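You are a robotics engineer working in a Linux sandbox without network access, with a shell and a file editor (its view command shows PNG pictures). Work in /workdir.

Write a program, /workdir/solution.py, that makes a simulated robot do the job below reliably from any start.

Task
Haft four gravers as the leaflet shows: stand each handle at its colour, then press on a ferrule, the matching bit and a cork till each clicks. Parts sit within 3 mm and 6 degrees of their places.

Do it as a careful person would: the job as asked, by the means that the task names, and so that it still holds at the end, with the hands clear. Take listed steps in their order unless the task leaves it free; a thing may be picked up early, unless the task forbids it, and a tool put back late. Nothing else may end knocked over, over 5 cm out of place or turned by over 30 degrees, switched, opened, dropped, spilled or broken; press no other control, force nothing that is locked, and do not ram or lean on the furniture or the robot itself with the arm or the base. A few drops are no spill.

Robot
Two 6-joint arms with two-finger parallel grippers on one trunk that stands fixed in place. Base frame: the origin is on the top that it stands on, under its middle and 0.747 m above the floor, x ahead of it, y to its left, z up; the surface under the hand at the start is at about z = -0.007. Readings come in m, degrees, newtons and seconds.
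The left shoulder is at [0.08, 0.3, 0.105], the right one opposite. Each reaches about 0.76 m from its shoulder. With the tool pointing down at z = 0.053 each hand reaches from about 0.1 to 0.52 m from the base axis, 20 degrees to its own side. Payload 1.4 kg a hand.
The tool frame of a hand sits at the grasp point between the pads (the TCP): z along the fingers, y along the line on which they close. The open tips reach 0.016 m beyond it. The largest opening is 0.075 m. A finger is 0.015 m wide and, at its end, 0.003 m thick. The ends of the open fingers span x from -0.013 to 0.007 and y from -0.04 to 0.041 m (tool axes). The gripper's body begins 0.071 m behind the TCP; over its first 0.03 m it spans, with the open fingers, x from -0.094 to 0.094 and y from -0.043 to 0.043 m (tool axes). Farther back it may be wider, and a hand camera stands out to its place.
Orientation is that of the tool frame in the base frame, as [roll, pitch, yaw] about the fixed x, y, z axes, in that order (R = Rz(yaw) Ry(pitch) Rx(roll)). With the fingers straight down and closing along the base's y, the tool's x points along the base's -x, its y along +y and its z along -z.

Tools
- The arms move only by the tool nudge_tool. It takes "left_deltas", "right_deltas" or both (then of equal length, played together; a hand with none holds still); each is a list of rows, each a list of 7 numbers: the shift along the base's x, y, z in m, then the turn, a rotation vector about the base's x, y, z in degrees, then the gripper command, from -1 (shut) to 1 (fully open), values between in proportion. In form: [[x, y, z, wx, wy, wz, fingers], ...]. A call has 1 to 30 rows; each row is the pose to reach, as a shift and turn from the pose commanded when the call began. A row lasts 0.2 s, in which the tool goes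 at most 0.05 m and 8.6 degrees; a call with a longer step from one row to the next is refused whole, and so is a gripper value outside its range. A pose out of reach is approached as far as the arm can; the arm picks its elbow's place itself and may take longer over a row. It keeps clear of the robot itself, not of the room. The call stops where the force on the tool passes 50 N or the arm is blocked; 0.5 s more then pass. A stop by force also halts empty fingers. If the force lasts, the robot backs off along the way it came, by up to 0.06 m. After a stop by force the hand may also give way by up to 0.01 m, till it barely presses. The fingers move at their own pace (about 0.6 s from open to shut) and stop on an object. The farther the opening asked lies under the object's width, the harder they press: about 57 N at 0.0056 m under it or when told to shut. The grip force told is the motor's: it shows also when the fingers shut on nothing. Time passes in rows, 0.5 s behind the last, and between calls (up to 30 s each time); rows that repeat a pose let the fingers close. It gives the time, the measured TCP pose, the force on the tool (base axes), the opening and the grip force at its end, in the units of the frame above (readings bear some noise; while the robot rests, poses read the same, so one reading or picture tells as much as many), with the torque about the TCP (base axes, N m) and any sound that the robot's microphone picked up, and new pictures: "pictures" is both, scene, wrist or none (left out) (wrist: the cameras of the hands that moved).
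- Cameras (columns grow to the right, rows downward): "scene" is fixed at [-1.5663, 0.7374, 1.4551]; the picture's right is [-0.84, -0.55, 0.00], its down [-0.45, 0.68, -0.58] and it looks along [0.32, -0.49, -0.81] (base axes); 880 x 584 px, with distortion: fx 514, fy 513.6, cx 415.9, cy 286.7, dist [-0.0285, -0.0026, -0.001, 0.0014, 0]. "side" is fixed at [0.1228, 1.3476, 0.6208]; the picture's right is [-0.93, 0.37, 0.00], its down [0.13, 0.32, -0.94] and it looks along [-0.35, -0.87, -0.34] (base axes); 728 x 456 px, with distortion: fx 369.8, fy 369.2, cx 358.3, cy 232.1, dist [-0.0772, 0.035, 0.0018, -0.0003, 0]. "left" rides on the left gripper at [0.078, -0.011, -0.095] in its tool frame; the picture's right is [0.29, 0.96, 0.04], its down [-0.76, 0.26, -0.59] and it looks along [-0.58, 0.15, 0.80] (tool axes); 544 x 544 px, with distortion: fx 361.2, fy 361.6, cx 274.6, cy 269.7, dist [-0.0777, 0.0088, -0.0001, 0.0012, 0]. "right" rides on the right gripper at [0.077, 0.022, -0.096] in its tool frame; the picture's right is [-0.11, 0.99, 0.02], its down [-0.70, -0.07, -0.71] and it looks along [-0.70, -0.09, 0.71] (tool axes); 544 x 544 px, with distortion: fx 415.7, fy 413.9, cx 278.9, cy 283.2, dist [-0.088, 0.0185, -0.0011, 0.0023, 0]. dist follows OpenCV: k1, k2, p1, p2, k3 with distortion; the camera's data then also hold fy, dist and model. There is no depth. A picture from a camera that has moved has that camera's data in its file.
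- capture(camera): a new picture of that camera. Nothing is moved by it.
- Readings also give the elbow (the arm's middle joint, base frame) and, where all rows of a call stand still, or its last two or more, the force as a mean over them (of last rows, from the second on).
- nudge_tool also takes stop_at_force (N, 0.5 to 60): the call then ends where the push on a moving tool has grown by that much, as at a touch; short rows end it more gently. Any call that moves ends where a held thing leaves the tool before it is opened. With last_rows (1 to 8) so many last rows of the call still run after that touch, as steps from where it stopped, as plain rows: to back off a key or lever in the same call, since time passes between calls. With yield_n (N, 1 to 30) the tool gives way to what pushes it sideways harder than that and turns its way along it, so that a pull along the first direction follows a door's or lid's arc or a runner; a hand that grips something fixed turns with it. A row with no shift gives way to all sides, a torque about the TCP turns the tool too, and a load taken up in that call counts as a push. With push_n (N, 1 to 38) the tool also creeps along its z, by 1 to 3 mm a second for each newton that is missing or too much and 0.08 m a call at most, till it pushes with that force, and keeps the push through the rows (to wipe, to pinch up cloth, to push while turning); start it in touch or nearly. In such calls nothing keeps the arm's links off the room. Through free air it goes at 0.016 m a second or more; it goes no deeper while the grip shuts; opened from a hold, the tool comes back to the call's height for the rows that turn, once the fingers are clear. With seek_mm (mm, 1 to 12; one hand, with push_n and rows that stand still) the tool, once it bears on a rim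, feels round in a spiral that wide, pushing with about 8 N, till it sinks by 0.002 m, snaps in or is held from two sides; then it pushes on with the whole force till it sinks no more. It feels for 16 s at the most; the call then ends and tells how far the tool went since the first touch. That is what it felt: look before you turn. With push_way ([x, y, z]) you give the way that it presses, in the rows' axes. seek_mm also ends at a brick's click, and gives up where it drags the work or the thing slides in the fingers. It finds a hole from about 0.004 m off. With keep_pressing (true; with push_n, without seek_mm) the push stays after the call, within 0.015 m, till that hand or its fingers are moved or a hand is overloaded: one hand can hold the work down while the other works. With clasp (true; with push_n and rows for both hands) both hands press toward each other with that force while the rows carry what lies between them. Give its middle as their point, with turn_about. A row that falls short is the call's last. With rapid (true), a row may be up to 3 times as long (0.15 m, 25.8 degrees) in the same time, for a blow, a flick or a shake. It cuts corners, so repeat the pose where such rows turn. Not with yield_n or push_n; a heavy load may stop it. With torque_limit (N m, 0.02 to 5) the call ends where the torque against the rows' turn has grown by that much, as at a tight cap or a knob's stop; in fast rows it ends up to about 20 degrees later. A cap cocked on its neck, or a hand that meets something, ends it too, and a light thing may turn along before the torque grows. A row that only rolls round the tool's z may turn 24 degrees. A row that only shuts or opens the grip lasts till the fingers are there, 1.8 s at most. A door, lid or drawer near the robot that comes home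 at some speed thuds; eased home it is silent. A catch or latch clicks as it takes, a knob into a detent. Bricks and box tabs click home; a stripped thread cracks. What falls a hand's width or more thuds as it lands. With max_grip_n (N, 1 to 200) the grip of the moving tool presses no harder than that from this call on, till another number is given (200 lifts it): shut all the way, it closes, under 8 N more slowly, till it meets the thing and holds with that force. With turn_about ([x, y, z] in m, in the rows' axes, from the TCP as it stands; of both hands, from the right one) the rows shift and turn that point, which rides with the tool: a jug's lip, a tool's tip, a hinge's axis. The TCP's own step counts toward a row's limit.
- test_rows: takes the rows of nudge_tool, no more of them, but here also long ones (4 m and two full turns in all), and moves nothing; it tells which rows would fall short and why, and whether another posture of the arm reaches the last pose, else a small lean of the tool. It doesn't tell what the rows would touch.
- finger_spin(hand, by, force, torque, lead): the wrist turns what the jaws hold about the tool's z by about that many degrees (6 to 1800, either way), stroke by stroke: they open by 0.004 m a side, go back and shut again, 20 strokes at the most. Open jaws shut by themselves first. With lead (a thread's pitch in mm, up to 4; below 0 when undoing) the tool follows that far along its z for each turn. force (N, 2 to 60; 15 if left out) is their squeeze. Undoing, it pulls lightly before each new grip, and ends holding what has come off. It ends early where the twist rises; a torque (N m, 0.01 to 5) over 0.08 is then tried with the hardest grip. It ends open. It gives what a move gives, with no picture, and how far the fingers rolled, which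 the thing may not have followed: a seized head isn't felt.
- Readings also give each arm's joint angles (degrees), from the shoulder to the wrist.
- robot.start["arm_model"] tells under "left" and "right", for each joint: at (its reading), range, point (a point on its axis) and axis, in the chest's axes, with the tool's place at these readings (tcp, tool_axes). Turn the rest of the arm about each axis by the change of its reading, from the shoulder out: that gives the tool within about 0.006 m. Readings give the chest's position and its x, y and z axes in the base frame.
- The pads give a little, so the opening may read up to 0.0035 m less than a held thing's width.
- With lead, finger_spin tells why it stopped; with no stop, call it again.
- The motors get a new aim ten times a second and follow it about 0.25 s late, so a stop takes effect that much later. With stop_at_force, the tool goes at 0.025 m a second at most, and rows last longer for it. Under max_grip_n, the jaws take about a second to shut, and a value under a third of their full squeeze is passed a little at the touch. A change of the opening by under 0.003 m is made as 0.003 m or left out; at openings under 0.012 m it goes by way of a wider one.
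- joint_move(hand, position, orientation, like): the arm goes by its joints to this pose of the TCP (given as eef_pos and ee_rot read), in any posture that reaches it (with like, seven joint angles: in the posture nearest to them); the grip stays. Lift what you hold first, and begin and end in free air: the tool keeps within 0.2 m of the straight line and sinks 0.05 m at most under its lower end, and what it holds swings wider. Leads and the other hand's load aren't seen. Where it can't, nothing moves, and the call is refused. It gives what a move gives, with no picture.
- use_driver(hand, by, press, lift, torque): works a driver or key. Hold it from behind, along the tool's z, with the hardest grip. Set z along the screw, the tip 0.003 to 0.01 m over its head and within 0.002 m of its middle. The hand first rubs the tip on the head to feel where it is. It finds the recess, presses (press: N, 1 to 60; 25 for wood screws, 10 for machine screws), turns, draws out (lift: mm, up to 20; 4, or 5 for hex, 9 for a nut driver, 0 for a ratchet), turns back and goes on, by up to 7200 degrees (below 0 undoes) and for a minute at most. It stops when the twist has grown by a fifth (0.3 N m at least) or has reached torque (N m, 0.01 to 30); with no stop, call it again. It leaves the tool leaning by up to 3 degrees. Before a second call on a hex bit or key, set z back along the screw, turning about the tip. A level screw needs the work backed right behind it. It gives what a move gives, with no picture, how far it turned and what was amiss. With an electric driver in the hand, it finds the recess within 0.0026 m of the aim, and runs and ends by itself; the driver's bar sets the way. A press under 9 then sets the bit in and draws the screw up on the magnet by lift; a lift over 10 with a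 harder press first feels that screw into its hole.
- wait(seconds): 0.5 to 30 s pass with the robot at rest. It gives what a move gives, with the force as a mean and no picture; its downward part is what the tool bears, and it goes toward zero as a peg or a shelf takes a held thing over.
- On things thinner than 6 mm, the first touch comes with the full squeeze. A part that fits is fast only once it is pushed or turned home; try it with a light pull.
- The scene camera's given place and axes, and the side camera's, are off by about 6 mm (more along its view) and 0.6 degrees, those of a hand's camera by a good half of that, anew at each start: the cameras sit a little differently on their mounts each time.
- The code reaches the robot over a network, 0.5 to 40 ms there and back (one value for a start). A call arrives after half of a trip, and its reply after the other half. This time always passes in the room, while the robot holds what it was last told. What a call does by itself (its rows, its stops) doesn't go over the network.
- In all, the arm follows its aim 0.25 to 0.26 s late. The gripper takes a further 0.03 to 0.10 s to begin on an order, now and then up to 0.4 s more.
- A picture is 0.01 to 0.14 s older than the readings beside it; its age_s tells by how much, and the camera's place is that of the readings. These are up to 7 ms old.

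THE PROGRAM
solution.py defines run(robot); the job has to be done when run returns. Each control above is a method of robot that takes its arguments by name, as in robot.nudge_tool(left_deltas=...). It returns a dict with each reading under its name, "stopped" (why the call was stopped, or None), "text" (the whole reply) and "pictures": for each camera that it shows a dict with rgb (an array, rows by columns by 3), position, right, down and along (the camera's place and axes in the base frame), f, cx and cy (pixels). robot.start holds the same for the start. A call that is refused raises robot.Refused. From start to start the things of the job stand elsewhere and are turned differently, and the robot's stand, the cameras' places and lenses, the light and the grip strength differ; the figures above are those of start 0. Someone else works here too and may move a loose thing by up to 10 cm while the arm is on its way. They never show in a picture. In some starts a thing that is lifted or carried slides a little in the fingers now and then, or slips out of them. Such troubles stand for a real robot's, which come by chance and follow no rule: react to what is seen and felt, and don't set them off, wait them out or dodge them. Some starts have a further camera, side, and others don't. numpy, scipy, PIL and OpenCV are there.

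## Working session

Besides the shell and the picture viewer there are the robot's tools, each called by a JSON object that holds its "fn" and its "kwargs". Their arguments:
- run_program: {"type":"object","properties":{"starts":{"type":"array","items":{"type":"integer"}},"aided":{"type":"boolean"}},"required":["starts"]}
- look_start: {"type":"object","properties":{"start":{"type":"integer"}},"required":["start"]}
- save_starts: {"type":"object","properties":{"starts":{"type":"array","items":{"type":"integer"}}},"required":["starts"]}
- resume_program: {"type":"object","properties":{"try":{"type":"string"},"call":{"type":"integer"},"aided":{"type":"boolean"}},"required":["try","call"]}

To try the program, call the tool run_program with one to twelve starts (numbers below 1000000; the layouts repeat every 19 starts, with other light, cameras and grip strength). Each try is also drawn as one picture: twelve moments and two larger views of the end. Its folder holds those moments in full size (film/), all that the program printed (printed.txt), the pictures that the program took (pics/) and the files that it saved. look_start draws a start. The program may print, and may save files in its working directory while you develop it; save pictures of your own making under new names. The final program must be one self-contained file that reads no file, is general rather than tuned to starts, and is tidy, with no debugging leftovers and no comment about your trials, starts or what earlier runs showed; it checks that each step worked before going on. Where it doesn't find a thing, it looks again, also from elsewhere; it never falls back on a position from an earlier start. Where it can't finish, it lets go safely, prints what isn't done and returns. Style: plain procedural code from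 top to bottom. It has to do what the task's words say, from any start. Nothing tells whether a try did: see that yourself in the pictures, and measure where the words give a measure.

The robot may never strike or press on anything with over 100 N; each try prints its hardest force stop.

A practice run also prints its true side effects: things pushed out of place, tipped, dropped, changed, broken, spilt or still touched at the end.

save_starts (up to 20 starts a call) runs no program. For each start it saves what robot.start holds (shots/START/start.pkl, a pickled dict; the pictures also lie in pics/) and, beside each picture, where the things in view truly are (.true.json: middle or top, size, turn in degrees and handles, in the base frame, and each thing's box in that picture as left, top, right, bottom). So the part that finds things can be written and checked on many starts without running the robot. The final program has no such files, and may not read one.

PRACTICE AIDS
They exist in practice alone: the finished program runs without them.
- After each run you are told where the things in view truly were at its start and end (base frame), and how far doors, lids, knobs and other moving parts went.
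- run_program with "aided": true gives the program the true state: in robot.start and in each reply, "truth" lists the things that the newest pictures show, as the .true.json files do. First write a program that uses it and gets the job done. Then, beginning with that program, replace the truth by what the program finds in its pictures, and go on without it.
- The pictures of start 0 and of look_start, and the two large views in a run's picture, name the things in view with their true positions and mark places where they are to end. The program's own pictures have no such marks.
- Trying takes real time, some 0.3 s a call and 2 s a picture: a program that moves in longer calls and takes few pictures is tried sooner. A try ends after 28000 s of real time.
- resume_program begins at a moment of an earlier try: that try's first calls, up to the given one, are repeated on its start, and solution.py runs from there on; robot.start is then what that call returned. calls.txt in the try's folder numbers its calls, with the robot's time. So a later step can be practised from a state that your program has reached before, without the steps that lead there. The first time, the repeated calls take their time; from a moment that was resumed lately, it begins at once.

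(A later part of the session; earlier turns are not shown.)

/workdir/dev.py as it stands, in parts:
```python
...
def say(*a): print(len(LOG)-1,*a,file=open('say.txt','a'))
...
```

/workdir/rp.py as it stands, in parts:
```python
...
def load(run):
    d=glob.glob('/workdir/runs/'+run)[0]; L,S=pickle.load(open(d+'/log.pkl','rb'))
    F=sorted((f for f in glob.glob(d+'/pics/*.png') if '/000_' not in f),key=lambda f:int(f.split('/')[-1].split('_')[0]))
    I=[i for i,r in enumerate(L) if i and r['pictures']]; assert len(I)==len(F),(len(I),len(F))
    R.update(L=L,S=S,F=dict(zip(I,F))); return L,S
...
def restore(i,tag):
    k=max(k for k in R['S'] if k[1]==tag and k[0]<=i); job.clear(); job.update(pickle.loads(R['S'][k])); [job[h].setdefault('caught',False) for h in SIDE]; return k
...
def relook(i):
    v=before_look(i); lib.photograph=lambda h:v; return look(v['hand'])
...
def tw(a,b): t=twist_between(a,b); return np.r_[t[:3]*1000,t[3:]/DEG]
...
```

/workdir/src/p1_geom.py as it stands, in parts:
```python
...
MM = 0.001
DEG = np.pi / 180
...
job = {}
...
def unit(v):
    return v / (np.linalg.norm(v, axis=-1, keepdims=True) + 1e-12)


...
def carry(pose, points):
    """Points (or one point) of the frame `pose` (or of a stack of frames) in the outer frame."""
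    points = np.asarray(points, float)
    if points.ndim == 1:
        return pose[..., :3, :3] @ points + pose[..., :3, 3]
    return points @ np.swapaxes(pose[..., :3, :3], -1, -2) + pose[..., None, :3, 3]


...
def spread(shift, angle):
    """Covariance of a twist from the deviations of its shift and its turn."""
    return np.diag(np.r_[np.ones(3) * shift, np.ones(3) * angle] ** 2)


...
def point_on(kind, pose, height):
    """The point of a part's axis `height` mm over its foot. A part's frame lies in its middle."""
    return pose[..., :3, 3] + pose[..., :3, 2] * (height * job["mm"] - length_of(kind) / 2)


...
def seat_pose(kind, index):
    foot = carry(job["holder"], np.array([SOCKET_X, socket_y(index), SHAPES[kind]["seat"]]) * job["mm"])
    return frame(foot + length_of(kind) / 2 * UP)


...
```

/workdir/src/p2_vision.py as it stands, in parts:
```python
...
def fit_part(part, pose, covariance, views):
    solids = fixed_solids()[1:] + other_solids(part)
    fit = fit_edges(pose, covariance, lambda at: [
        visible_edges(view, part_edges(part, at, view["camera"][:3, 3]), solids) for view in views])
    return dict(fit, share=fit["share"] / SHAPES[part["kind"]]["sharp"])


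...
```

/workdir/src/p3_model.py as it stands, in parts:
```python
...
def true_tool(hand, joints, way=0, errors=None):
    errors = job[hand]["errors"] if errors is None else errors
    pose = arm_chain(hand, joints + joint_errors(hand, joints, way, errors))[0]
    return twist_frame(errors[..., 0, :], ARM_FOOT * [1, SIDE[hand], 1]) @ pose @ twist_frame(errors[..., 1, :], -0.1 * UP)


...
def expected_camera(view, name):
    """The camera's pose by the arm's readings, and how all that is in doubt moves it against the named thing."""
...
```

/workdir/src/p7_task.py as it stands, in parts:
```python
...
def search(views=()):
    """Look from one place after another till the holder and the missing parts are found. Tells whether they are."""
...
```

View /workdir/runs/016_start41/film.png

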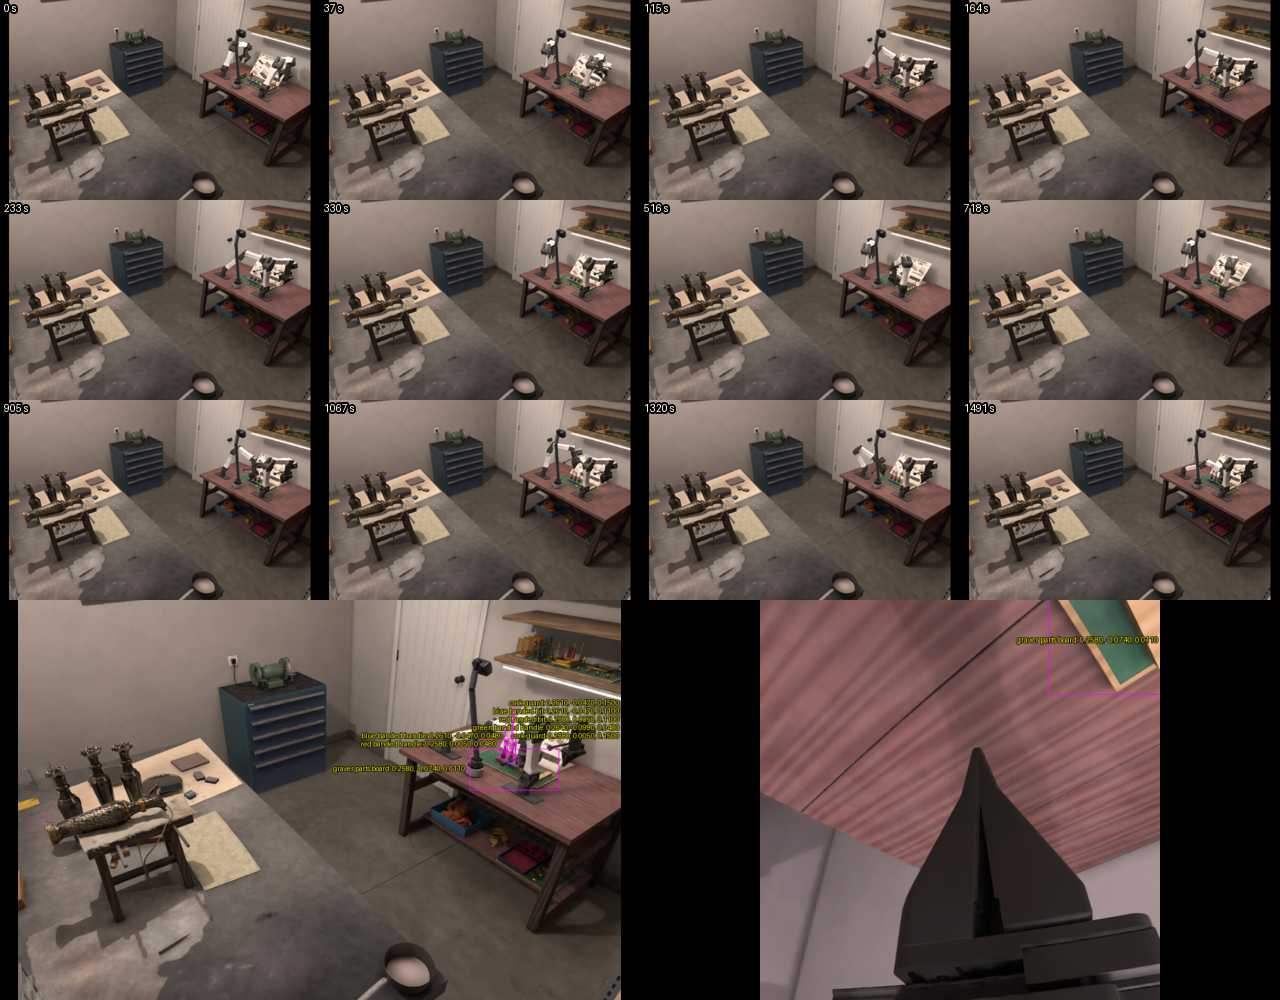

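```bash
cd /workdir && sed -n 390,450p runs/016_start41/say.txt | cut -c1-420; grep -n "stopped" runs/016_start40/say.txt | cut -c1-300
```

```text
723 PICK cork [-28 171   8] left cost 6.0 phi 60 z(-133,29) y-0.0 [16.  11.3] t 1361.3 plan 0s
726   look l b 82/82 h 32/37 res [ 0.1 -0.4  0.1] H [0.1 0.3 0.1] 
726    fit measure_loose cork 72 79 [ 0.2 -0.1 -0.   0.5 -0.5 -0.8]
732    hold ['36/51', '51/51'] [-0.8  0.9  1.8  0.3 -2.6 -0.5] 1.2
732   look l b 79/79 h 32/37 res [ 0.2 -0.  -0. ] H [0.3 0.1 0.1] 
732  picked 0.0152 [-1.4  0.   2.7  1.6 -3.4  0.4]
732  goal 3 cost 4.1 phi 57 z(-13,57) y0.0
734    hold ['48/52', '49/52'] [ 0.1 -0.   0.  -0.2  0.1  0.3] 1.2
734   look l b 0/0 h 0/0 res [0. 0. 0.] H [0. 0. 0.] 
734    fit top_of yellow bit 103 119 [ 0.4  1.1 -0.6  0.  -0.  -0. ]
738    hold ['48/52', '48/52'] [ 0.1  0.   0.  -0.   0.2  0.1] 1.2
738   look l b 0/3 h 0/0 res [0. 0. 0.] H [0. 0. 0.] 
738    fit top_of yellow bit 149 171 [-0.4  1.1 -0.3 -0.  -0.  -0. ]
742  JAM tilt [ 0.2 -0.6] trim:(0.0 0.6 4.1|1) low:(0.4 -0.3 0.7|-0) 1:(1.5 -2.2 -1.1|3) 0:(1.6 -2.6 -0.7|-0)
745    hold ['49/52', '48/52'] [ 0.   0.  -0.  -0.   0.1  0. ] 1.2
745   look l b 0/2 h 0/0 res [-0.  0.  0.] H [0. 0. 0.] 
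745    fit top_of yellow bit 147 171 [-0.1  2.1  0.2  0.1 -0.   0. ]
751  JAM tilt [ 0.2 -0. ] trim:(0.1 0.5 3.4|-0) low:(0.5 0.5 -2.1|0) 1:(1.5 -2.0 -1.8|3) 0:(2.3 -2.1 -1.5|0)
754    hold ['47/52', '47/51'] [ 0.  0. -0.  0. -0. -0.] 1.2
754   look l b 0/0 h 0/0 res [0. 0. 0.] H [0. 0. 0.] 
754    fit top_of yellow bit 143 164 [-0.2  0.8 -0.8  0.1 -0.1 -0. ]
762  JAM tilt [ 0.  -0.1] trim:(-0.0 1.1 8.4|-0) low:(0.3 0.3 -0.9|-1) 1:(0.7 -0.6 -0.8|2) 0:(1.0 -0.9 -0.6|-0)
766    hold ['47/50', '47/50'] [ 0.   0.  -0.  -0.1  0.   0.1] 1.2
766   look l b 0/0 h 0/0 res [-0.  0.  0.] H [0. 0. 0.] 
766    fit top_of yellow bit 135 164 [-0.3  1.3 -0.1  0.2  0.   0. ]
780    !! ['stops so far: 1, the hardest at 54 N', 'stopped in row 7 (left hand): the force on the tool passed its limit at 54 N (the readings are from after the ']
781    !! ['left hand out of reach, approached as far as the arm can: row 1 (row 1: joint 4 at its end (1 is at the should', 'stops so far: 1, the hardest at 54 N']
782    !! ['left hand out of reach, approached as far as the arm can: row 1 (row 1: joint 4 at its end (1 is at the should', 'stops so far: 1, the hardest at 54 N']
783    !! ['left hand out of reach, approached as far as the arm can: row 2 (row 2: joint 4 at its end (1 is at the should', 'stops so far: 1, the hardest at 54 N']
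783  JAM tilt [-0.1  0.1] trim:(-0.3 0.5 6.6|-0) low:(-0.0 0.0 1.3|1) 1:(-0.5 2.4 -2.9|0) 1:(-0.9 5.5 -10.8|-1) 2:(-1.9 6.7 -25.1|-1) 3:(-4.5 7.1 -38.9|-0) 6:(-11.8 10.3 -63.7|0) 10:(-22.1 20.3 -107.5|-0) 14:(-25.1 23.5 -123.3|10) 18:(-25.1 23.7 -124.1|18) 22:(-24.7 22.9 -123.9|22) 26:(-24.4 23.0 -124.7|25) 30:(-14.7 25.0 -136.5|36) 34:(-6.1 31.1 -130.0|6) 14:(-11.9 24.8 -125.1|-0) 3:(-11.9 24.8 -125.1|-0) 0:(-11.9 2
784    !! ['stops so far: 1, the hardest at 54 N']
784    hold ['4/29', '13/31', '24/41'] [-0.5  0.1 -4.8 -0.1 23.3  0.1] 0.4
784   look l b 48/54 h 38/91 res [-0.  -0.1  0.3] H [0. 0. 0.] 
785    !! ['left hand out of reach, approached as far as the arm can: row 1 (row 1: joint 4 at its end (1 is at the should', 'stops so far: 1, the hardest at 54 N']
785   REACH FAILED [ 77.9  62.1  33.4  88.1 137.   33.5]
785  goal 3 cost 7.9 phi 80 z(-28,80) y-0.0
785   route l [-6, 5, 23, 20] 
786    !! ['left hand out of reach, approached as far as the arm can: row 1 (row 1: joint 4 at its end (1 is at the should', 'stops so far: 1, the hardest at 54 N']
786  goal 3 cost 9.2 phi 80 z(2,80) y-0.0
786   NO ROUTE l [] [82.9434084879562, 39.598328787123286, 57.750978293244366, 66.41755417581723, 170.5933043486214, 69.55418512085635]
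786  goal None cost 11.9 phi 80 z(-144,10) y-0.0
786   NO ROUTE l [] [32.895728503390316, 6.709602732974537, 114.03294918783115, 68.61295003015664, 81.8159733457009, 80.14380836340968]
786  goal None cost 12.3 phi 80 z(-14,19) y-0.0
786   route l [-6, -6, 25] 
787    !! ['left hand out of reach, approached as far as the arm can: row 1 (row 1: joint 4 at its end (1 is at the should', 'stops so far: 1, the hardest at 54 N']
787  goal None cost 12.5 phi 80 z(171,10) y-0.0
787   NO ROUTE l [] [39.10310769160256, 17.768238250858534, 100.45263621921251, 76.04447806003958, 85.88980770761468, 41.19794026650224]
787  goal None cost 12.7 phi 80 z(-3,35) y-0.0
787   route l [-6, -6, 25] 
788    !! ['left hand out of reach, approached as far as the arm can: row 1 (row 1: joint 4 at its end (1 is at the should', 'stops so far: 1, the hardest at 54 N']
788  goal None cost 13.4 phi 80 z(-113,37) y-0.0
788   NO ROUTE l [] [17.24168344621828, 4.559248247285076, 128.3101735288715, 56.32019924602794, 54.23535165134691, 65.51836441778634]
788  goal None cost 14.2 phi 80 z(42,35) y-0.0
788   route l [-5, 24] 
789    !! ['left hand out of reach, approached as far as the arm can: row 1 (row 1: joint 4 at its end (1 is at the should', 'stops so far: 1, the hardest at 54 N']
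789  goal None cost 14.5 phi 80 z(54,17) y-0.0
789   route l [-6, -6, 25] 
790    !! ['left hand out of reach, approached as far as the arm can: row 1 (row 1: joint 4 at its end (1 is at the should', 'stops so far: 1, the hardest at 54 N']
790   NO ROUTE l [] [-20.0, -12.0, 106.0, 76.0, 90.0, 0.0]
790 END 1491.0 [4, 4, 4, 3] cpu 220
270:526    !! ['heard: snap', 'stops so far: 1', 'stopped in row 6 (right hand): the arm was blocked; the commanded pose is now the measured one']
```

```bash
cd /workdir && cat rp.py | head -60; grep -n "PICK cork\|JAM\|HOME\|goal" runs/016_start36/say.txt | tail -36 | cut -c1-260
```

```text
import lib
from lib import *
R={}
def load(run):
    d=glob.glob('/workdir/runs/'+run)[0]; L,S=pickle.load(open(d+'/log.pkl','rb'))
    F=sorted((f for f in glob.glob(d+'/pics/*.png') if '/000_' not in f),key=lambda f:int(f.split('/')[-1].split('_')[0]))
    I=[i for i,r in enumerate(L) if i and r['pictures']]; assert len(I)==len(F),(len(I),len(F))
    R.update(L=L,S=S,F=dict(zip(I,F))); return L,S
def img(i): return np.ascontiguousarray(cv2.imread(R['F'][i])[:,:,::-1])
def restore(i,tag):
    k=max(k for k in R['S'] if k[1]==tag and k[0]<=i); job.clear(); job.update(pickle.loads(R['S'][k])); [job[h].setdefault('caught',False) for h in SIDE]; return k
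def raw(i):
    r=R['L'][i]; h=list(r['pictures'])[0]; r=dict(r,pictures={h:dict(r['pictures'][h],rgb=img(i))})
    v=make_view(r,h); v['image']*=job[h]['gain']; q=solve_joints(h,read_tool(r,h)); b=r['before'][h]
    return dict(v,joints=q,way=np.clip(b['way']+(q-b['joints'])/(.15*DEG),-1,1),i=i)
def before_look(i):
    restore(i-1,'look'); v=raw(i); job[v['hand']].update(joints=v['joints'],way=v['way'],width=v['width'],view=v); return v
def relook(i):
    v=before_look(i); lib.photograph=lambda h:v; return look(v['hand'])
def find_views(i):
    k=restore(i,'find'); V=pickle.loads(R['S'][k[0],'views'])
    return [dict(v,image=raw(v['i'])['image']) for v in V]
def onboard(p): return (carry(np.linalg.inv(job['board']),p)*1000).round().astype(int)
def tw(a,b): t=twist_between(a,b); return np.r_[t[:3]*1000,t[3:]/DEG]
def ov(v,pts,box=None,z=1): return overlay(dict(v,image=np.clip(v['image'],0,255)),pts,box,z)
def pedges(p,v,pose=None): return visible_edges(v,part_edges(p,p['pose'] if pose is None else pose,v['camera'][:3,3]),fixed_solids()[1:]+other_solids(p))[1][:,:3]
class Fake:
    def __init__(s,L): s.start=L[0]
def survey_views(n=12):
    begin(Fake(R['L'])); V=[]
    for i in sorted(R['F'])[:n]: V.append(raw(i))
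    return V
202:398  HOME tilt [0.3 0.1] trim:(0.4 0.3 5.1|-0) low:(0.3 -0.3 -3.7|-0) 1:(1.0 0.1 -6.0|3) 1:(0.9 -0.1 -8.6|2) 2:(1.0 -0.3 -12.4|4) 3:(1.1 -0.3 -13.6|7) 6:(1.0 -0.7 -14.0|8) 10*:(1.2 -1.3 -18.5|10) 4:(1.9 -0.3 -17.9|5) 1:(2.1 0.3 -17.4|2) 0:(2.4 0.6 -17.0|-0
207:404 PICK cork [136 -36  -4] left cost 5.8 phi -60 z(-78,30) y0.0 [16.2  9. ] t 677.3 plan 2s
213:414  goal 0 cost 4.4 phi -58 z(16,58) y-0.0
221:433  HOME tilt [0.1 0. ] trim:(-0.4 1.2 7.2|-0) low:(0.5 -0.9 -3.8|-0) 1:(-0.2 0.2 -12.0|0) 1:(0.7 -0.2 -15.2|3) 2:(1.3 -0.8 -15.5|4) 3:(1.6 -0.9 -15.9|5) 6:(1.7 -1.3 -17.5|8) 10:(1.6 -0.8 -18.4|11) 14:(1.4 -0.5 -19.1|14) 18:(1.2 0.1 -20.4|20) 22*:(1.4 -0.
223:436 PICK cork [ 92 254  -4] left cost 6.2 phi 72 z(-129,18) y-0.0 [16.2  9. ] t 735.6 plan 2s
229:447  goal 2 cost 4.8 phi 71 z(-105,71) y-0.0
237:468  HOME tilt [-0.3 -0.1] trim:(-0.7 0.2 5.4|-0) low:(0.7 -0.3 -4.0|-0) 1:(-1.4 1.2 -13.4|0) 1:(0.1 0.6 -16.7|2) 2:(0.3 0.3 -17.0|3) 3:(1.7 -0.4 -17.5|4) 6:(2.9 -0.4 -18.9|7) 10:(3.4 -0.5 -20.2|11) 14:(3.7 -0.2 -21.3|15) 18:(4.1 -0.1 -22.7|19) 22*:(3.2 1.
239:471 PICK cork [-11 145   8] left cost 8.5 phi 84 z(-12,16) y-0.0 [16.2 13.9] t 801.2 plan 12s
245:482  goal 1 cost 6.0 phi 83 z(-1,83) y-0.0
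253:507  HOME tilt [ 0.1 -0.1] trim:(-0.6 1.8 7.6|-1) low:(-0.2 0.8 -4.2|-0) 1:(-0.8 2.0 -12.7|1) 1:(-0.6 1.7 -15.4|2) 2:(-0.1 0.5 -15.9|4) 3:(0.1 0.4 -16.1|4) 6:(0.5 -0.9 -16.6|7) 10:(0.4 -0.9 -17.9|12) 14:(0.2 -0.6 -19.0|15) 18:(-0.2 0.9 -23.6|18) 22*:(-0.6 
255:510 PICK cork [ 128 -149   -4] right cost 9.8 phi 84 z(-74,6) y-0.0 [16.2 11.9] t 879.6 plan 10s
261:520  goal 3 cost 6.1 phi 83 z(0,83) y0.0
268:532  JAM tilt [0.1 0.2] trim:(-0.4 -0.4 3.0|-1) low:(0.8 1.2 1.6|1) 1:(1.5 2.4 1.6|3) 0:(1.3 1.3 1.7|0)
272:542  JAM tilt [ 0.1 -0.1] trim:(-0.3 -0.9 2.5|0) low:(1.2 0.6 1.2|2) 1:(2.2 2.2 1.4|3) 0:(1.8 0.6 1.6|0)
276:554  JAM tilt [ 0.1 -0. ] trim:(-0.4 -0.3 6.0|1) low:(1.2 2.2 1.9|2) 1:(1.6 2.2 1.7|2) 0:(0.9 1.1 1.5|-0)
280:562  JAM tilt [0.2 0.1] trim:(-0.3 -0.8 4.7|0) low:(0.8 0.8 1.6|2) 1:(1.9 2.1 1.6|3) 0:(1.6 0.2 1.6|-1)
284:575  JAM tilt [-0.3 -0.2] trim:(-0.3 -0.1 6.6|1) low:(1.0 1.8 1.8|3) 1:(1.4 2.7 1.5|3) 0:(0.9 1.6 1.2|0)
288:582  JAM tilt [-0.1 -0.1] trim:(-0.6 -0.9 5.8|0) low:(1.0 1.1 1.9|2) 1:(1.6 2.6 2.1|3) 0:(1.4 1.1 1.9|-0)
289:583  goal 3 cost 6.6 phi 84 z(75,84) y0.0
296:597  JAM tilt [ 0.7 -0.4] trim:(-1.3 -0.3 7.2|0) low:(1.7 1.1 2.1|2) 1:(2.5 1.7 2.2|3) 0:(1.6 0.6 3.3|0)
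300:605  JAM tilt [-0.3 -0.5] trim:(-1.0 -0.5 6.4|0) low:(1.3 0.0 1.8|1) 1:(2.1 0.2 1.3|2) 0:(1.6 0.2 3.5|-0)
304:616  JAM tilt [-0.3 -0.3] trim:(-1.4 -0.7 8.8|-1) low:(1.4 0.2 1.9|1) 1:(2.2 0.2 1.6|2) 0:(0.0 -0.4 2.7|0)
308:622  JAM tilt [-0.2 -0.2] trim:(-1.0 -0.1 3.7|-0) low:(1.0 0.4 2.0|1) 1:(1.9 1.1 1.6|2) 0:(-0.5 0.7 2.1|-1)
312:635  JAM tilt [ 0.  -0.2] trim:(-1.9 -0.5 6.1|0) low:(0.4 -0.1 1.8|1) 1:(1.4 0.2 1.6|3) 0:(0.7 0.1 1.6|-1)
316:642  JAM tilt [-0.4  0.1] trim:(-0.6 -0.3 5.0|-1) low:(1.8 0.5 2.0|2) 1:(2.9 0.6 1.5|4) 0:(1.5 0.1 2.2|0)
317:643  goal 3 cost 7.5 phi 83 z(0,83) y0.0
324:652  JAM tilt [0.2 0.6] trim:(-0.5 -1.0 5.2|0) low:(0.6 -0.2 1.7|1) 1:(1.5 1.0 1.9|2) 0:(0.1 -0.8 1.6|-0)
328:665  JAM tilt [-0.1 -0.1] trim:(-1.0 -1.6 6.5|0) low:(0.0 -0.6 1.8|1) 1:(0.9 0.9 1.8|3) 0:(0.3 -0.7 1.6|1)
332:672  JAM tilt [-0.2 -0.3] trim:(-0.8 -1.2 10.0|-0) low:(0.5 0.5 2.1|1) 1:(1.4 1.5 1.7|3) 0:(1.1 0.5 1.9|0)
336:685  JAM tilt [-0.1 -0.2] trim:(-0.6 -1.3 4.2|-0) low:(0.2 0.1 1.9|2) 1:(1.3 1.5 1.9|3) 0:(1.0 0.6 1.9|0)
340:693  JAM tilt [-0.  -0.2] trim:(-0.4 -0.5 3.7|-0) low:(0.7 0.6 1.7|2) 1:(1.8 2.4 1.6|3) 0:(1.2 0.9 1.7|0)
344:700  JAM tilt [-0.1 -0.3] trim:(-0.4 -0.7 5.6|-0) low:(0.5 1.0 1.7|1) 1:(1.4 1.6 1.7|2) 0:(1.0 0.7 1.5|0)
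345:701  goal None cost 10.1 phi 83 z(-48,7) y0.0
355:717 PICK cork [ -72 -127    8] right cost 6.4 phi -60 z(-46,31) y0.0 [16.2  9. ] t 1191.6 plan 1s
361:726  goal 3 cost 4.6 phi -59 z(106,59) y-0.0
369:746  HOME tilt [ 0.3 -0.1] trim:(-0.7 -0.1 6.0|1) low:(0.5 0.0 -0.6|1) 1:(-1.4 -0.7 -7.4|0) 1:(-2.5 -1.1 -13.3|2) 2:(-1.7 -0.7 -15.6|3) 3:(-0.5 -0.2 -16.5|4) 6:(-0.5 -0.3 -17.7|6) 10:(-0.2 0.1 -18.6|12) 14:(-0.0 0.0 -19.4|14) 18:(0.2 0.2 -20.4|19) 22:(-0.2
```

```bash
cd /workdir && cat > /tmp/a.py <<'E'
from rp import *
L,S=load('016_start41')
for i in range(778,791):
    r=L[i]; h='left'
    if 'left_deltas' not in r['args']: continue
    print(i,len(r['args']['left_deltas']),np.round(r['args']['left_deltas'][-1],3),'\n  pos',r['left_eef_pos'],r['left_joint angles'],'aim before',(r['before'][h]['aim']/DEG).round(1), r['time_s'])
    print('  ',[l for l in r['text'].split('\n') if not l.startswith(('left_','right_','chest','time_s','left joints','right joints','truth'))])
E
PYTHONPATH=. python /tmp/a.py; cat m4.py
```

```text
from rp import *
ims=[]
for a in sys.argv[1:]:
    run,i=a.split(':'); L,S=load(run); T=open(glob.glob('runs/'+run)[0]+'/say.txt').read().split('\n')
    j=[int(l.split()[0]) for l in T if ' JAM ' in l and int(l.split()[0])>int(i)][0]; i=max(k for k in R['F'] if k<j)
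    v=relook(i); h=v['hand']; p=job[h]['held']; foot=point_on(p['kind'],p['pose'],0)
    idx=int(np.argmin([np.linalg.norm(mouth_for(p['kind'],k)-foot) for k in range(4)])); st=job['stacks'][idx]; P=[pedges(p,v)]
    if st: b=st[::2][-1]; top_of(b,idx,v); P.append(pedges(b,v)); print(a,i,'top vs seat',(point_on(b['kind'],b['pose'],SHAPES[b['kind']]['wall'][-1][0])-mouth_for(p['kind'],idx))*1000,'eye',(v['camera'][:3,3]-foot)*1000)
    u=project(v,foot[None])[0]; w=140
    im=dict(v,image=255*(np.clip(v['image'],0,255)/255)**.6)
    ims.append(ov(im,np.vstack(P),(int(u[0]-w/2),int(u[1]-w/2),w),3))
while len(ims)%3: ims.append(ims[0]*0)
cv2.imwrite('v/m.png',np.vstack([np.hstack(ims[k:k+3]) for k in range(0,len(ims),3)])[:,:,::-1])Traceback (most recent call last):
  File "/tmp/a.py", line 1, in <module>
    from rp import *
  File "/workdir/rp.py", line 1, in <module>
    import lib
  File "/workdir/lib.py", line 2, in <module>
    for _f in sorted(glob.glob('/workdir/src/p*.py')): exec(compile(open(_f).read(),_f,'exec'))
                                                       ~~~~^^^^^^^^^^^^^^^^^^^^^^^^^^^^^^^^^^^^
  File "/workdir/src/p1_geom.py", line 8, in <module>
    import cv2
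ModuleNotFoundError: No module named 'cv2'
```

```bash
cd /workdir && echo "PYTHONPATH=$PYTHONPATH" && python - < /tmp/a.py
```

```text
778 6 [-0.   -0.01 -0.01  2.71  2.89 -1.08 -1.  ] 
  pos [0.2482, -0.1201, 0.0637] [75.9, 59.6, 0.0, 33.6, 88.8, 127.9, 38.7] aim before [ 74.4  60.9  49.1  76.9 120.1  42.6] 1444.6
   []
779 10 [-0.01  0.02 -0.06  8.89  4.74 -0.81 -1.  ] 
  pos [0.2553, -0.1211, 0.0524] [76.2, 66.2, 0.0, 25.1, 93.2, 130.8, 36.1] aim before [ 74.4  68.7  37.4  83.4 118.2  41.1] 1447.1
   []
780 13 [-0.02  0.05 -0.09 13.29  4.69 -1.12 -1.  ] 
  pos [0.2608, -0.1179, 0.0575] [78.3, 64.1, 0.0, 32.4, 89.5, 139.7, 32.8] aim before [ 74.5  79.2  32.   87.5 116.3  39.7] 1448.9
   ['stops so far: 1, the hardest at 54 N', 'stopped in row 7 (left hand): the force on the tool passed its limit at 54 N (the readings are from after the stop); the commanded pose is now the measured one']
781 18 [-0.03  0.03 -0.15 12.88 10.49  3.29 -1.  ] 
  pos [0.2578, -0.1213, 0.0621] [77.9, 62.0, 0.0, 33.6, 88.0, 137.0, 33.5] aim before [ 78.2  64.1  32.5  89.5 139.7  32.8] 1449.7
   ['left hand out of reach, approached as far as the arm can: row 1 (row 1: joint 4 at its end (1 is at the shoulder); short by 0.004 m and 0.0 degrees)', 'stops so far: 1, the hardest at 54 N']
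782 10 [ 0.02 -0.02  0.06 -5.74 -4.39 -1.38 -1.  ] 
  pos [0.2578, -0.1213, 0.0621] [77.9, 62.0, 0.0, 33.6, 88.0, 137.0, 33.5] aim before [ 78.3  82.7  32.   87.5 131.5  34.8] 1450.4
   ['left hand out of reach, approached as far as the arm can: row 1 (row 1: joint 4 at its end (1 is at the shoulder); short by 0.004 m and 0.0 degrees)', 'stops so far: 1, the hardest at 54 N']
783 5 [ 0.01 -0.    0.01 -0.17 -1.82 -0.72 -1.  ] 
  pos [0.2578, -0.1213, 0.0621] [77.9, 62.0, 0.0, 33.6, 88.0, 137.0, 33.5] aim before [ 77.3  74.9  32.   87.5 135.2  33. ] 1451.3
   ['left hand out of reach, approached as far as the arm can: row 2 (row 2: joint 4 at its end (1 is at the shoulder); short by 0.008 m and 1.0 degrees)', 'stops so far: 1, the hardest at 54 N']
784 1 [ 0.  0.  0.  0.  0.  0. -1.] 
  pos [0.2578, -0.1213, 0.0621] [77.9, 62.0, 0.0, 33.6, 88.0, 137.0, 33.5] aim before [ 77.3  74.   32.   87.5 137.1  32.6] 1452.1
   ['stops so far: 1, the hardest at 54 N']
785 30 [  0.01  -0.03   0.19 -55.47 -31.08   1.73  -1.  ] 
  pos [0.2578, -0.1213, 0.0621] [77.9, 62.0, 0.0, 33.6, 88.0, 137.0, 33.5] aim before [ 77.3  74.   32.   87.5 137.1  32.6] 1452.9
   ['left hand out of reach, approached as far as the arm can: row 1 (row 1: joint 4 at its end (1 is at the shoulder); short by 0.047 m and 6.0 degrees)', 'stops so far: 1, the hardest at 54 N']
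786 30 [-0.04  0.17  0.01 41.42 21.99 -1.82 -1.  ] 
  pos [0.2578, -0.1213, 0.0621] [77.9, 62.0, 0.0, 33.6, 88.0, 137.0, 33.5] aim before [ 81.8  22.3  92.8  16.7 157.4  31.6] 1457.6
   ['left hand out of reach, approached as far as the arm can: row 1 (row 1: joint 4 at its end (1 is at the shoulder); short by 0.018 m and 7.0 degrees)', 'stops so far: 1, the hardest at 54 N']
787 30 [ -0.    -0.02  -0.02  29.74  28.25 -39.72  -1.  ] 
  pos [0.2578, -0.1213, 0.0621] [77.9, 62.0, 0.0, 33.6, 88.0, 136.9, 33.5] aim before [ 78.3  11.4  91.6  76.  142.4  34.2] 1469.1
   ['left hand out of reach, approached as far as the arm can: row 1 (row 1: joint 4 at its end (1 is at the shoulder); short by 0.043 m and 1.0 degrees)', 'stops so far: 1, the hardest at 54 N']
788 30 [  0.01  -0.07   0.01   0.55 -13.27   2.09  -1.  ] 
  pos [0.2577, -0.1213, 0.0621] [77.9, 62.0, 0.0, 33.6, 88.0, 136.9, 33.5] aim before [ 75.   18.   83.9  76.4 118.8 -21.2] 1477.4
   ['left hand out of reach, approached as far as the arm can: row 1 (row 1: joint 4 at its end (1 is at the shoulder); short by 0.024 m and 8.0 degrees)', 'stops so far: 1, the hardest at 54 N']
789 30 [-0.01  0.06 -0.03 17.82 12.56 -8.73 -1.  ] 
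  pos [0.2577, -0.1213, 0.0621] [77.9, 62.0, 0.0, 33.6, 88.0, 136.9, 33.5] aim before [ 79.7  34.8  62.6  83.1 132.  -13.1] 1486.3
   ['left hand out of reach, approached as far as the arm can: row 1 (row 1: joint 4 at its end (1 is at the shoulder); short by 0.019 m and 8.0 degrees)', 'stops so far: 1, the hardest at 54 N']
790 30 [ -0.01   0.04  -0.01 -23.09  -8.08  29.7   -1.  ] 
  pos [0.2577, -0.1213, 0.0621] [77.9, 62.0, 0.0, 33.6, 88.0, 136.9, 33.5] aim before [ 78.6  29.2  77.8  85.1 124.1 -26.6] 1491.0
   ['left hand out of reach, approached as far as the arm can: row 1 (row 1: joint 4 at its end (1 is at the shoulder); short by 0.017 m and 7.0 degrees)', 'stops so far: 1, the hardest at 54 N']
```

```bash
cd /workdir && python m4.py 016_start41:738 016_start41:754 016_start41:766 016_start36:525 016_start36:590 016_start36:660
```

```text
016_start41:738 738 top vs seat [-0.38  1.13 -0.3 ] eye [-145.94   12.36    0.78]
016_start41:754 754 top vs seat [-0.27  0.76 -0.8 ] eye [-145.87   12.15    0.06]
016_start41:766 766 top vs seat [-0.32  1.16 -0.06] eye [-145.83   12.15   -0.36]
016_start36:525 524 top vs seat [-0.41  0.55  0.26] eye [-121.17    6.43  -69.96]
016_start36:590 587 top vs seat [ 2.34  0.16 -0.54] eye [ -38.71 -115.43  -69.45]
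016_start36:660 654 top vs seat [0.02 1.45 0.19] eye [-121.15    7.    -70.52]
```

View /workdir/v/m.png

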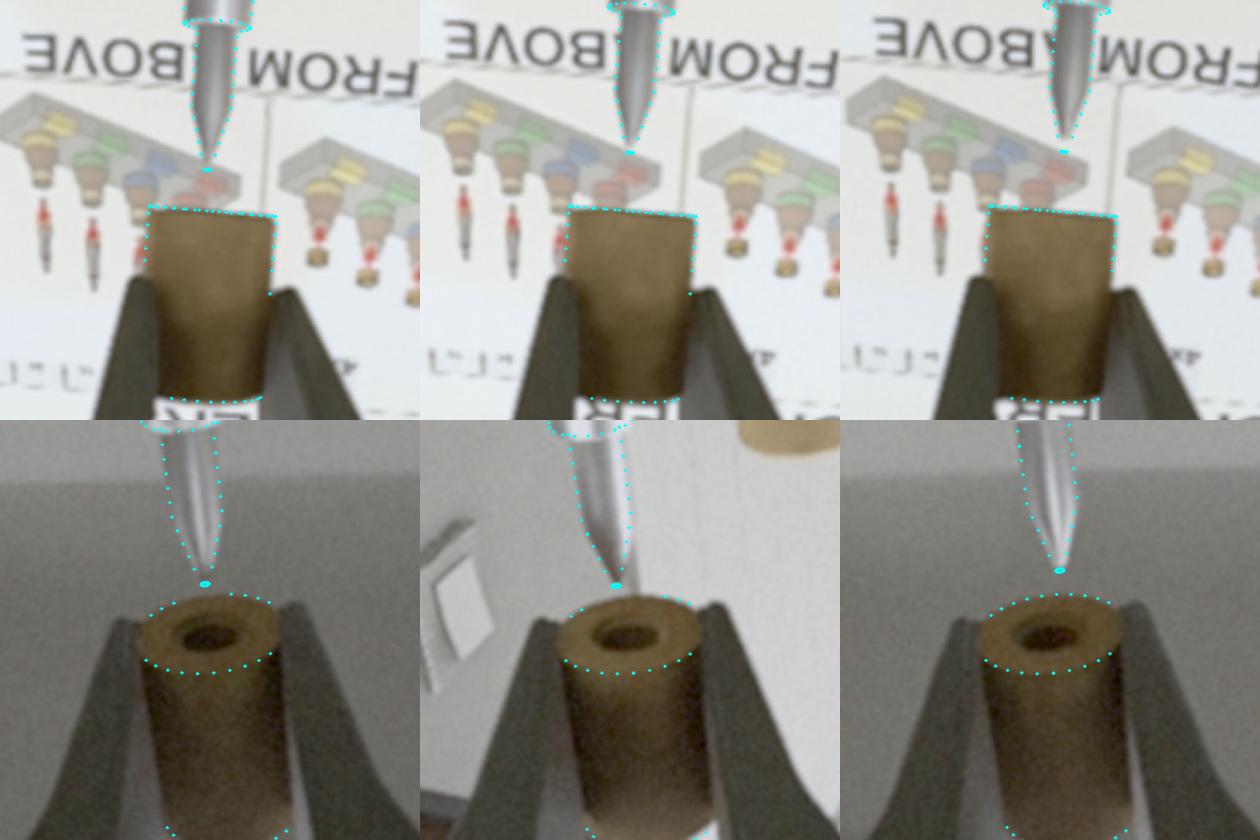

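```bash
cd /workdir && cat > /tmp/a.py <<'E'
from rp import *
np.set_printoptions(precision=1,suppress=True,linewidth=200)
for run,i,js in (('016_start41',766,(784,)),('016_start36',524,(720,728,735)),('016_start36',587,(720,728,735))):
    L,S=load(run)
    v=relook(i); h=v['hand']; q,w=v['joints'],v['way']; T0=true_tool(h,q,w); p=job[h]['held']; foot=point_on('cork',job[h]['hold'],0)
    _,sl=expected_camera(v,'board'); C=sl@job['doubt']@sl.T
    lev=carry(T0,foot)-v['camera'][:3,3]; A=np.c_[np.eye(3),np.cross(np.eye(3),lev).T]
    print(run,i,'joints',q/DEG,'sd of foot',np.sqrt(np.diag(A@C@A.T))*1000,'hold',job[h]['hold'][:3,3]*1000)
    st=job['stacks'][3]; b=st[2]
    for sd in (1.5,5):
        f=fit_part(b,seat_pose('bit',3),spread(sd*MM,0.5*DEG),[v]); print('  bit',sd,f['found'],f['sought'],tw(seat_pose('bit',3),f['pose']),np.sqrt(np.diag(f['covariance']))[:3]*1000)
        f=fit_part(p,p['pose'],spread(sd*MM,2*DEG),[v]); print('  cork',sd,f['found'],f['sought'],tw(p['pose'],f['pose']),np.sqrt(np.diag(f['covariance']))[:3]*1000)
    for k in range(3):
        for o in job['stacks'][k][2:]:
            f=fit_part(o,seat_pose(o['kind'],k),spread(5*MM,0.5*DEG),[v]); print('  other',k,o['kind'],f['found'],f['sought'],tw(seat_pose(o['kind'],k),f['pose']),'ray',unit(o['pose'][:3,3]-v['camera'][:3,3])*10)
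    restore(9999,'end'); print('  final model shift of foot',(carry(true_tool(h,q,w),foot)-carry(T0,foot))*1000)
E
python - < /tmp/a.py; grep -h "out of reach" runs/0*/say.txt | cut -c1-140 | sed 's/^[0-9]* *//' | sort | uniq -c | sort -rn | head
```

```text
016_start41 766 joints [ 77.1  28.9  65.   58.2 140.7  50.8] sd of foot [1.4 1.1 1.1] hold [ 1.5 -0.  18.6]
  bit 1.5 135 164 [-0.3  1.3 -0.1  0.2  0.   0. ] [0.4 0.1 0.1]
  cork 1.5 50 52 [-0.8 -0.  -0.   0.   0.1  0. ] [1.  0.2 0.1]
  bit 5 135 164 [-0.4  1.4 -0.   0.2 -0.   0. ] [0.4 0.1 0.1]
  cork 5 52 54 [-2.   0.1 -0.  -0.1 -0.1 -0. ] [1.  0.2 0.1]
  other 0 bit 0 0 [0. 0. 0. 0. 0. 0.] ray [ 6.8  6.9 -2.5]
  other 0 cork 0 0 [0. 0. 0. 0. 0. 0.] ray [ 7.   7.1 -0.7]
  other 1 bit 46 61 [ 1.7 -0.2 -0.9 -0.1 -0.1  0. ] ray [ 8.1  5.1 -2.9]
  other 1 cork 37 50 [ 1.5 -0.2 -1.5 -0.   0.2 -0. ] ray [ 8.4  5.4 -0.8]
  other 2 bit 91 111 [ 1.2  1.  -1.   0.1  0.   0. ] ray [ 9.1  2.5 -3.3]
  other 2 cork 62 78 [ 2.7  1.3 -1.7 -0.   0.1  0. ] ray [ 9.6  2.6 -0.9]
  final model shift of foot [-0.3  0.   1. ]
016_start36 524 joints [ 64.9 -13.4 142.9 -19.3 153.7  18.1] sd of foot [1.2 1.1 1.1] hold [-8.4 -0.1 15.7]
  bit 1.5 65 88 [-0.4  0.6  0.3  0.  -0.1 -0. ] [1.2 0.1 0.5]
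  cork 1.5 25 26 [ 0.7 -0.3  0.4  0.5  0.2 -0. ] [0.8 0.2 0.6]
  bit 5 64 88 [-1.3  0.6 -0.1  0.  -0.1 -0. ] [2.1 0.1 0.8]
  cork 5 26 27 [ 1.3 -0.4  0.8  0.5  0.1 -0. ] [1.  0.2 0.7]
  other 0 bit 0 0 [0. 0. 0. 0. 0. 0.] ray [5.2 8.5 1. ]
  other 0 cork 0 0 [0. 0. 0. 0. 0. 0.] ray [5.  8.1 3.1]
  other 1 bit 0 0 [0. 0. 0. 0. 0. 0.] ray [7.2 6.8 1.3]
  other 1 cork 0 0 [0. 0. 0. 0. 0. 0.] ray [6.7 6.4 3.8]
  other 2 bit 43 50 [-1.9  0.6 -0.2  0.  -0.   0. ] ray [9.1 3.7 1.6]
  other 2 cork 57 72 [-0.9  1.1  0.1 -0.1  0.1  0. ] ray [8.4 3.4 4.3]
  final model shift of foot [-0.  -0.2 -0.2]
016_start36 587 joints [ 14.8 -15.  146.5 -25.5  30.1 -10.5] sd of foot [1.2 1.3 1.1] hold [-8.5 -0.1 15.7]
  bit 1.5 66 90 [ 2.4  0.1 -0.5 -0.1 -0.1  0. ] [0.4 1.1 0.6]
  cork 1.5 22 25 [ 0.1 -0.4 -0.1  0.5 -0.2 -0. ] [0.4 0.9 0.6]
  bit 5 76 101 [ 3.5  3.   0.9 -0.1 -0.2 -0. ] [0.6 1.7 0.8]
  cork 5 21 24 [-0.1 -1.1 -0.5  0.6 -0.1 -0. ] [0.5 1.1 0.8]
  other 0 bit 14 22 [ 6.  -0.1 -1.   0.   0.  -0. ] ray [ 0.3 10.   0.7]
  other 0 cork 42 46 [ 1.5  0.1  0.3  0.  -0.   0. ] ray [0.3 9.8 2.1]
  other 1 bit 29 37 [ 1.3 -1.  -0.4 -0.  -0.1 -0. ] ray [0.8 9.9 0.9]
  other 1 cork 39 61 [ 1.2 -0.2  0.1  0.  -0.1 -0. ] ray [0.8 9.6 2.6]
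  other 2 bit 25 54 [-5.2 -1.3 -0.7  0.   0.  -0. ] ray [1.6 9.8 1.2]
  other 2 cork 55 72 [ 2.   3.4  0.9 -0.1 -0.   0. ] ray [1.5 9.3 3.2]
  final model shift of foot [-0.5 -0.7 -0.1]
      8 !! ['left hand out of reach, approached as far as the arm can: row 1 (row 1: joint 4 at its end (1 is at the should', 'stops so far: 
      1 !! ['left hand out of reach, approached as far as the arm can: row 2 (row 2: joint 4 at its end (1 is at the should', 'stops so far: 
      1 !! ['left hand out of reach, approached as far as the arm can: row 19 (row 19: joint 4 at its end (1 is at the shou']
      1 !! ["right hand out of reach, approached as far as the arm can: row 4 (row 4: the arm would meet the robot's body; "]
      1 !! ["left hand out of reach, approached as far as the arm can: row 5 (row 5: the arm would meet the robot's body; s"]
```

```bash
cd /workdir && cat > ps.py <<'E'
import re,glob,numpy as np,sys
full={'handle':17,'ferrule':11.4,'bit':18,'cork':18.1}
rows={k:[] for k in full}; seqs={k:[] for k in full}
for d in sorted(glob.glob('runs/01[2-9]_*')+glob.glob('runs/02*')):
    if d[5:8] in('013','014'): continue
    try: T=open(d+'/say.txt').read().split('\n')
    except: continue
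    n=0
    for l in T:
        m=re.search(r' PICK (?:\w+ )?(handle|ferrule|bit|cork)',l)
        if m: kind=m[1]; n=0
        if ' JAM ' in l: n+=1
        if ' HOME ' in l:
            seqs[kind].append(n)
            for f,s,x,y,z in re.findall(r' (\d+)(\*?):\(([-\d.]+) ([-\d.]+) ([-\d.]+)\|',l):
                rows[kind].append((int(f),np.hypot(float(x),float(y)),-float(z)-full[kind],bool(s)))
                if s or (kind=='handle' and f=='3'): break
for k,r in rows.items():
    r=np.array(r); print(k,'jams before home',np.bincount(seqs[k]))
    for f in np.unique(r[:,0]):
        a=r[(r[:,0]==f)&(r[:,3]==0)]
        if len(a): print('   F %2d n %3d aside p50 %.1f max %.1f | beyond p50 %.1f max %.1f'%(f,len(a),np.median(a[:,1]),a[:,1].max(),np.median(a[:,2]),a[:,2].max()))
E
python ps.py
```

```text
handle jams before home [127   3   0   0   0   0   1]
   F  1 n 262 aside p50 0.4 max 2.1 | beyond p50 -7.1 max 0.0
   F  2 n 131 aside p50 0.6 max 1.4 | beyond p50 -0.2 max 1.3
   F  3 n 131 aside p50 0.6 max 1.6 | beyond p50 0.0 max 1.7
ferrule jams before home [83 20 13  4  4  0  0  1  2  0  0  0  1]
   F  1 n 256 aside p50 0.7 max 3.1 | beyond p50 -1.6 max 0.9
   F  2 n 128 aside p50 0.5 max 1.7 | beyond p50 -0.9 max 1.0
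   F  3 n 128 aside p50 0.6 max 1.7 | beyond p50 -0.7 max 1.3
   F  6 n 126 aside p50 0.6 max 2.1 | beyond p50 -0.2 max 1.8
   F 10 n 119 aside p50 0.8 max 3.0 | beyond p50 0.5 max 2.6
   F 14 n 107 aside p50 0.9 max 4.8 | beyond p50 1.1 max 3.8
   F 18 n  81 aside p50 1.1 max 6.2 | beyond p50 1.7 max 5.1
   F 22 n  32 aside p50 2.1 max 7.5 | beyond p50 3.3 max 7.7
   F 26 n   3 aside p50 3.4 max 3.9 | beyond p50 6.6 max 6.7
bit jams before home [116   5   2   2   0   0   1   0   0   0   0   0   1]
   F  1 n 254 aside p50 0.6 max 3.3 | beyond p50 -10.9 max -3.7
   F  2 n 127 aside p50 0.6 max 3.8 | beyond p50 -5.9 max -1.9
   F  3 n 117 aside p50 0.7 max 3.5 | beyond p50 -4.9 max -1.6
   F  6 n  88 aside p50 0.8 max 2.9 | beyond p50 -4.5 max -0.7
   F 10 n  68 aside p50 1.2 max 4.1 | beyond p50 -3.2 max -0.1
   F 14 n  42 aside p50 1.7 max 4.1 | beyond p50 -2.2 max 1.2
   F 18 n  26 aside p50 2.6 max 5.4 | beyond p50 -0.8 max 3.1
   F 22 n  10 aside p50 5.4 max 6.0 | beyond p50 1.2 max 5.8
cork jams before home [115   3   0   0   0   3   0   0   0   0   0   1]
   F  1 n 234 aside p50 1.0 max 4.2 | beyond p50 -4.8 max -0.8
   F  2 n  83 aside p50 1.2 max 6.3 | beyond p50 -1.9 max -0.3
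   F  3 n  72 aside p50 1.7 max 7.3 | beyond p50 -1.6 max 0.4
   F  6 n  41 aside p50 2.0 max 7.4 | beyond p50 -0.6 max 0.8
   F 10 n  33 aside p50 2.4 max 7.5 | beyond p50 0.2 max 2.1
   F 14 n  24 aside p50 2.4 max 4.3 | beyond p50 1.0 max 3.2
   F 18 n  20 aside p50 2.9 max 5.8 | beyond p50 3.0 max 5.7
   F 22 n   7 aside p50 2.6 max 5.8 | beyond p50 3.9 max 8.8
   F 26 n   3 aside p50 3.7 max 5.1 | beyond p50 5.9 max 10.4
```

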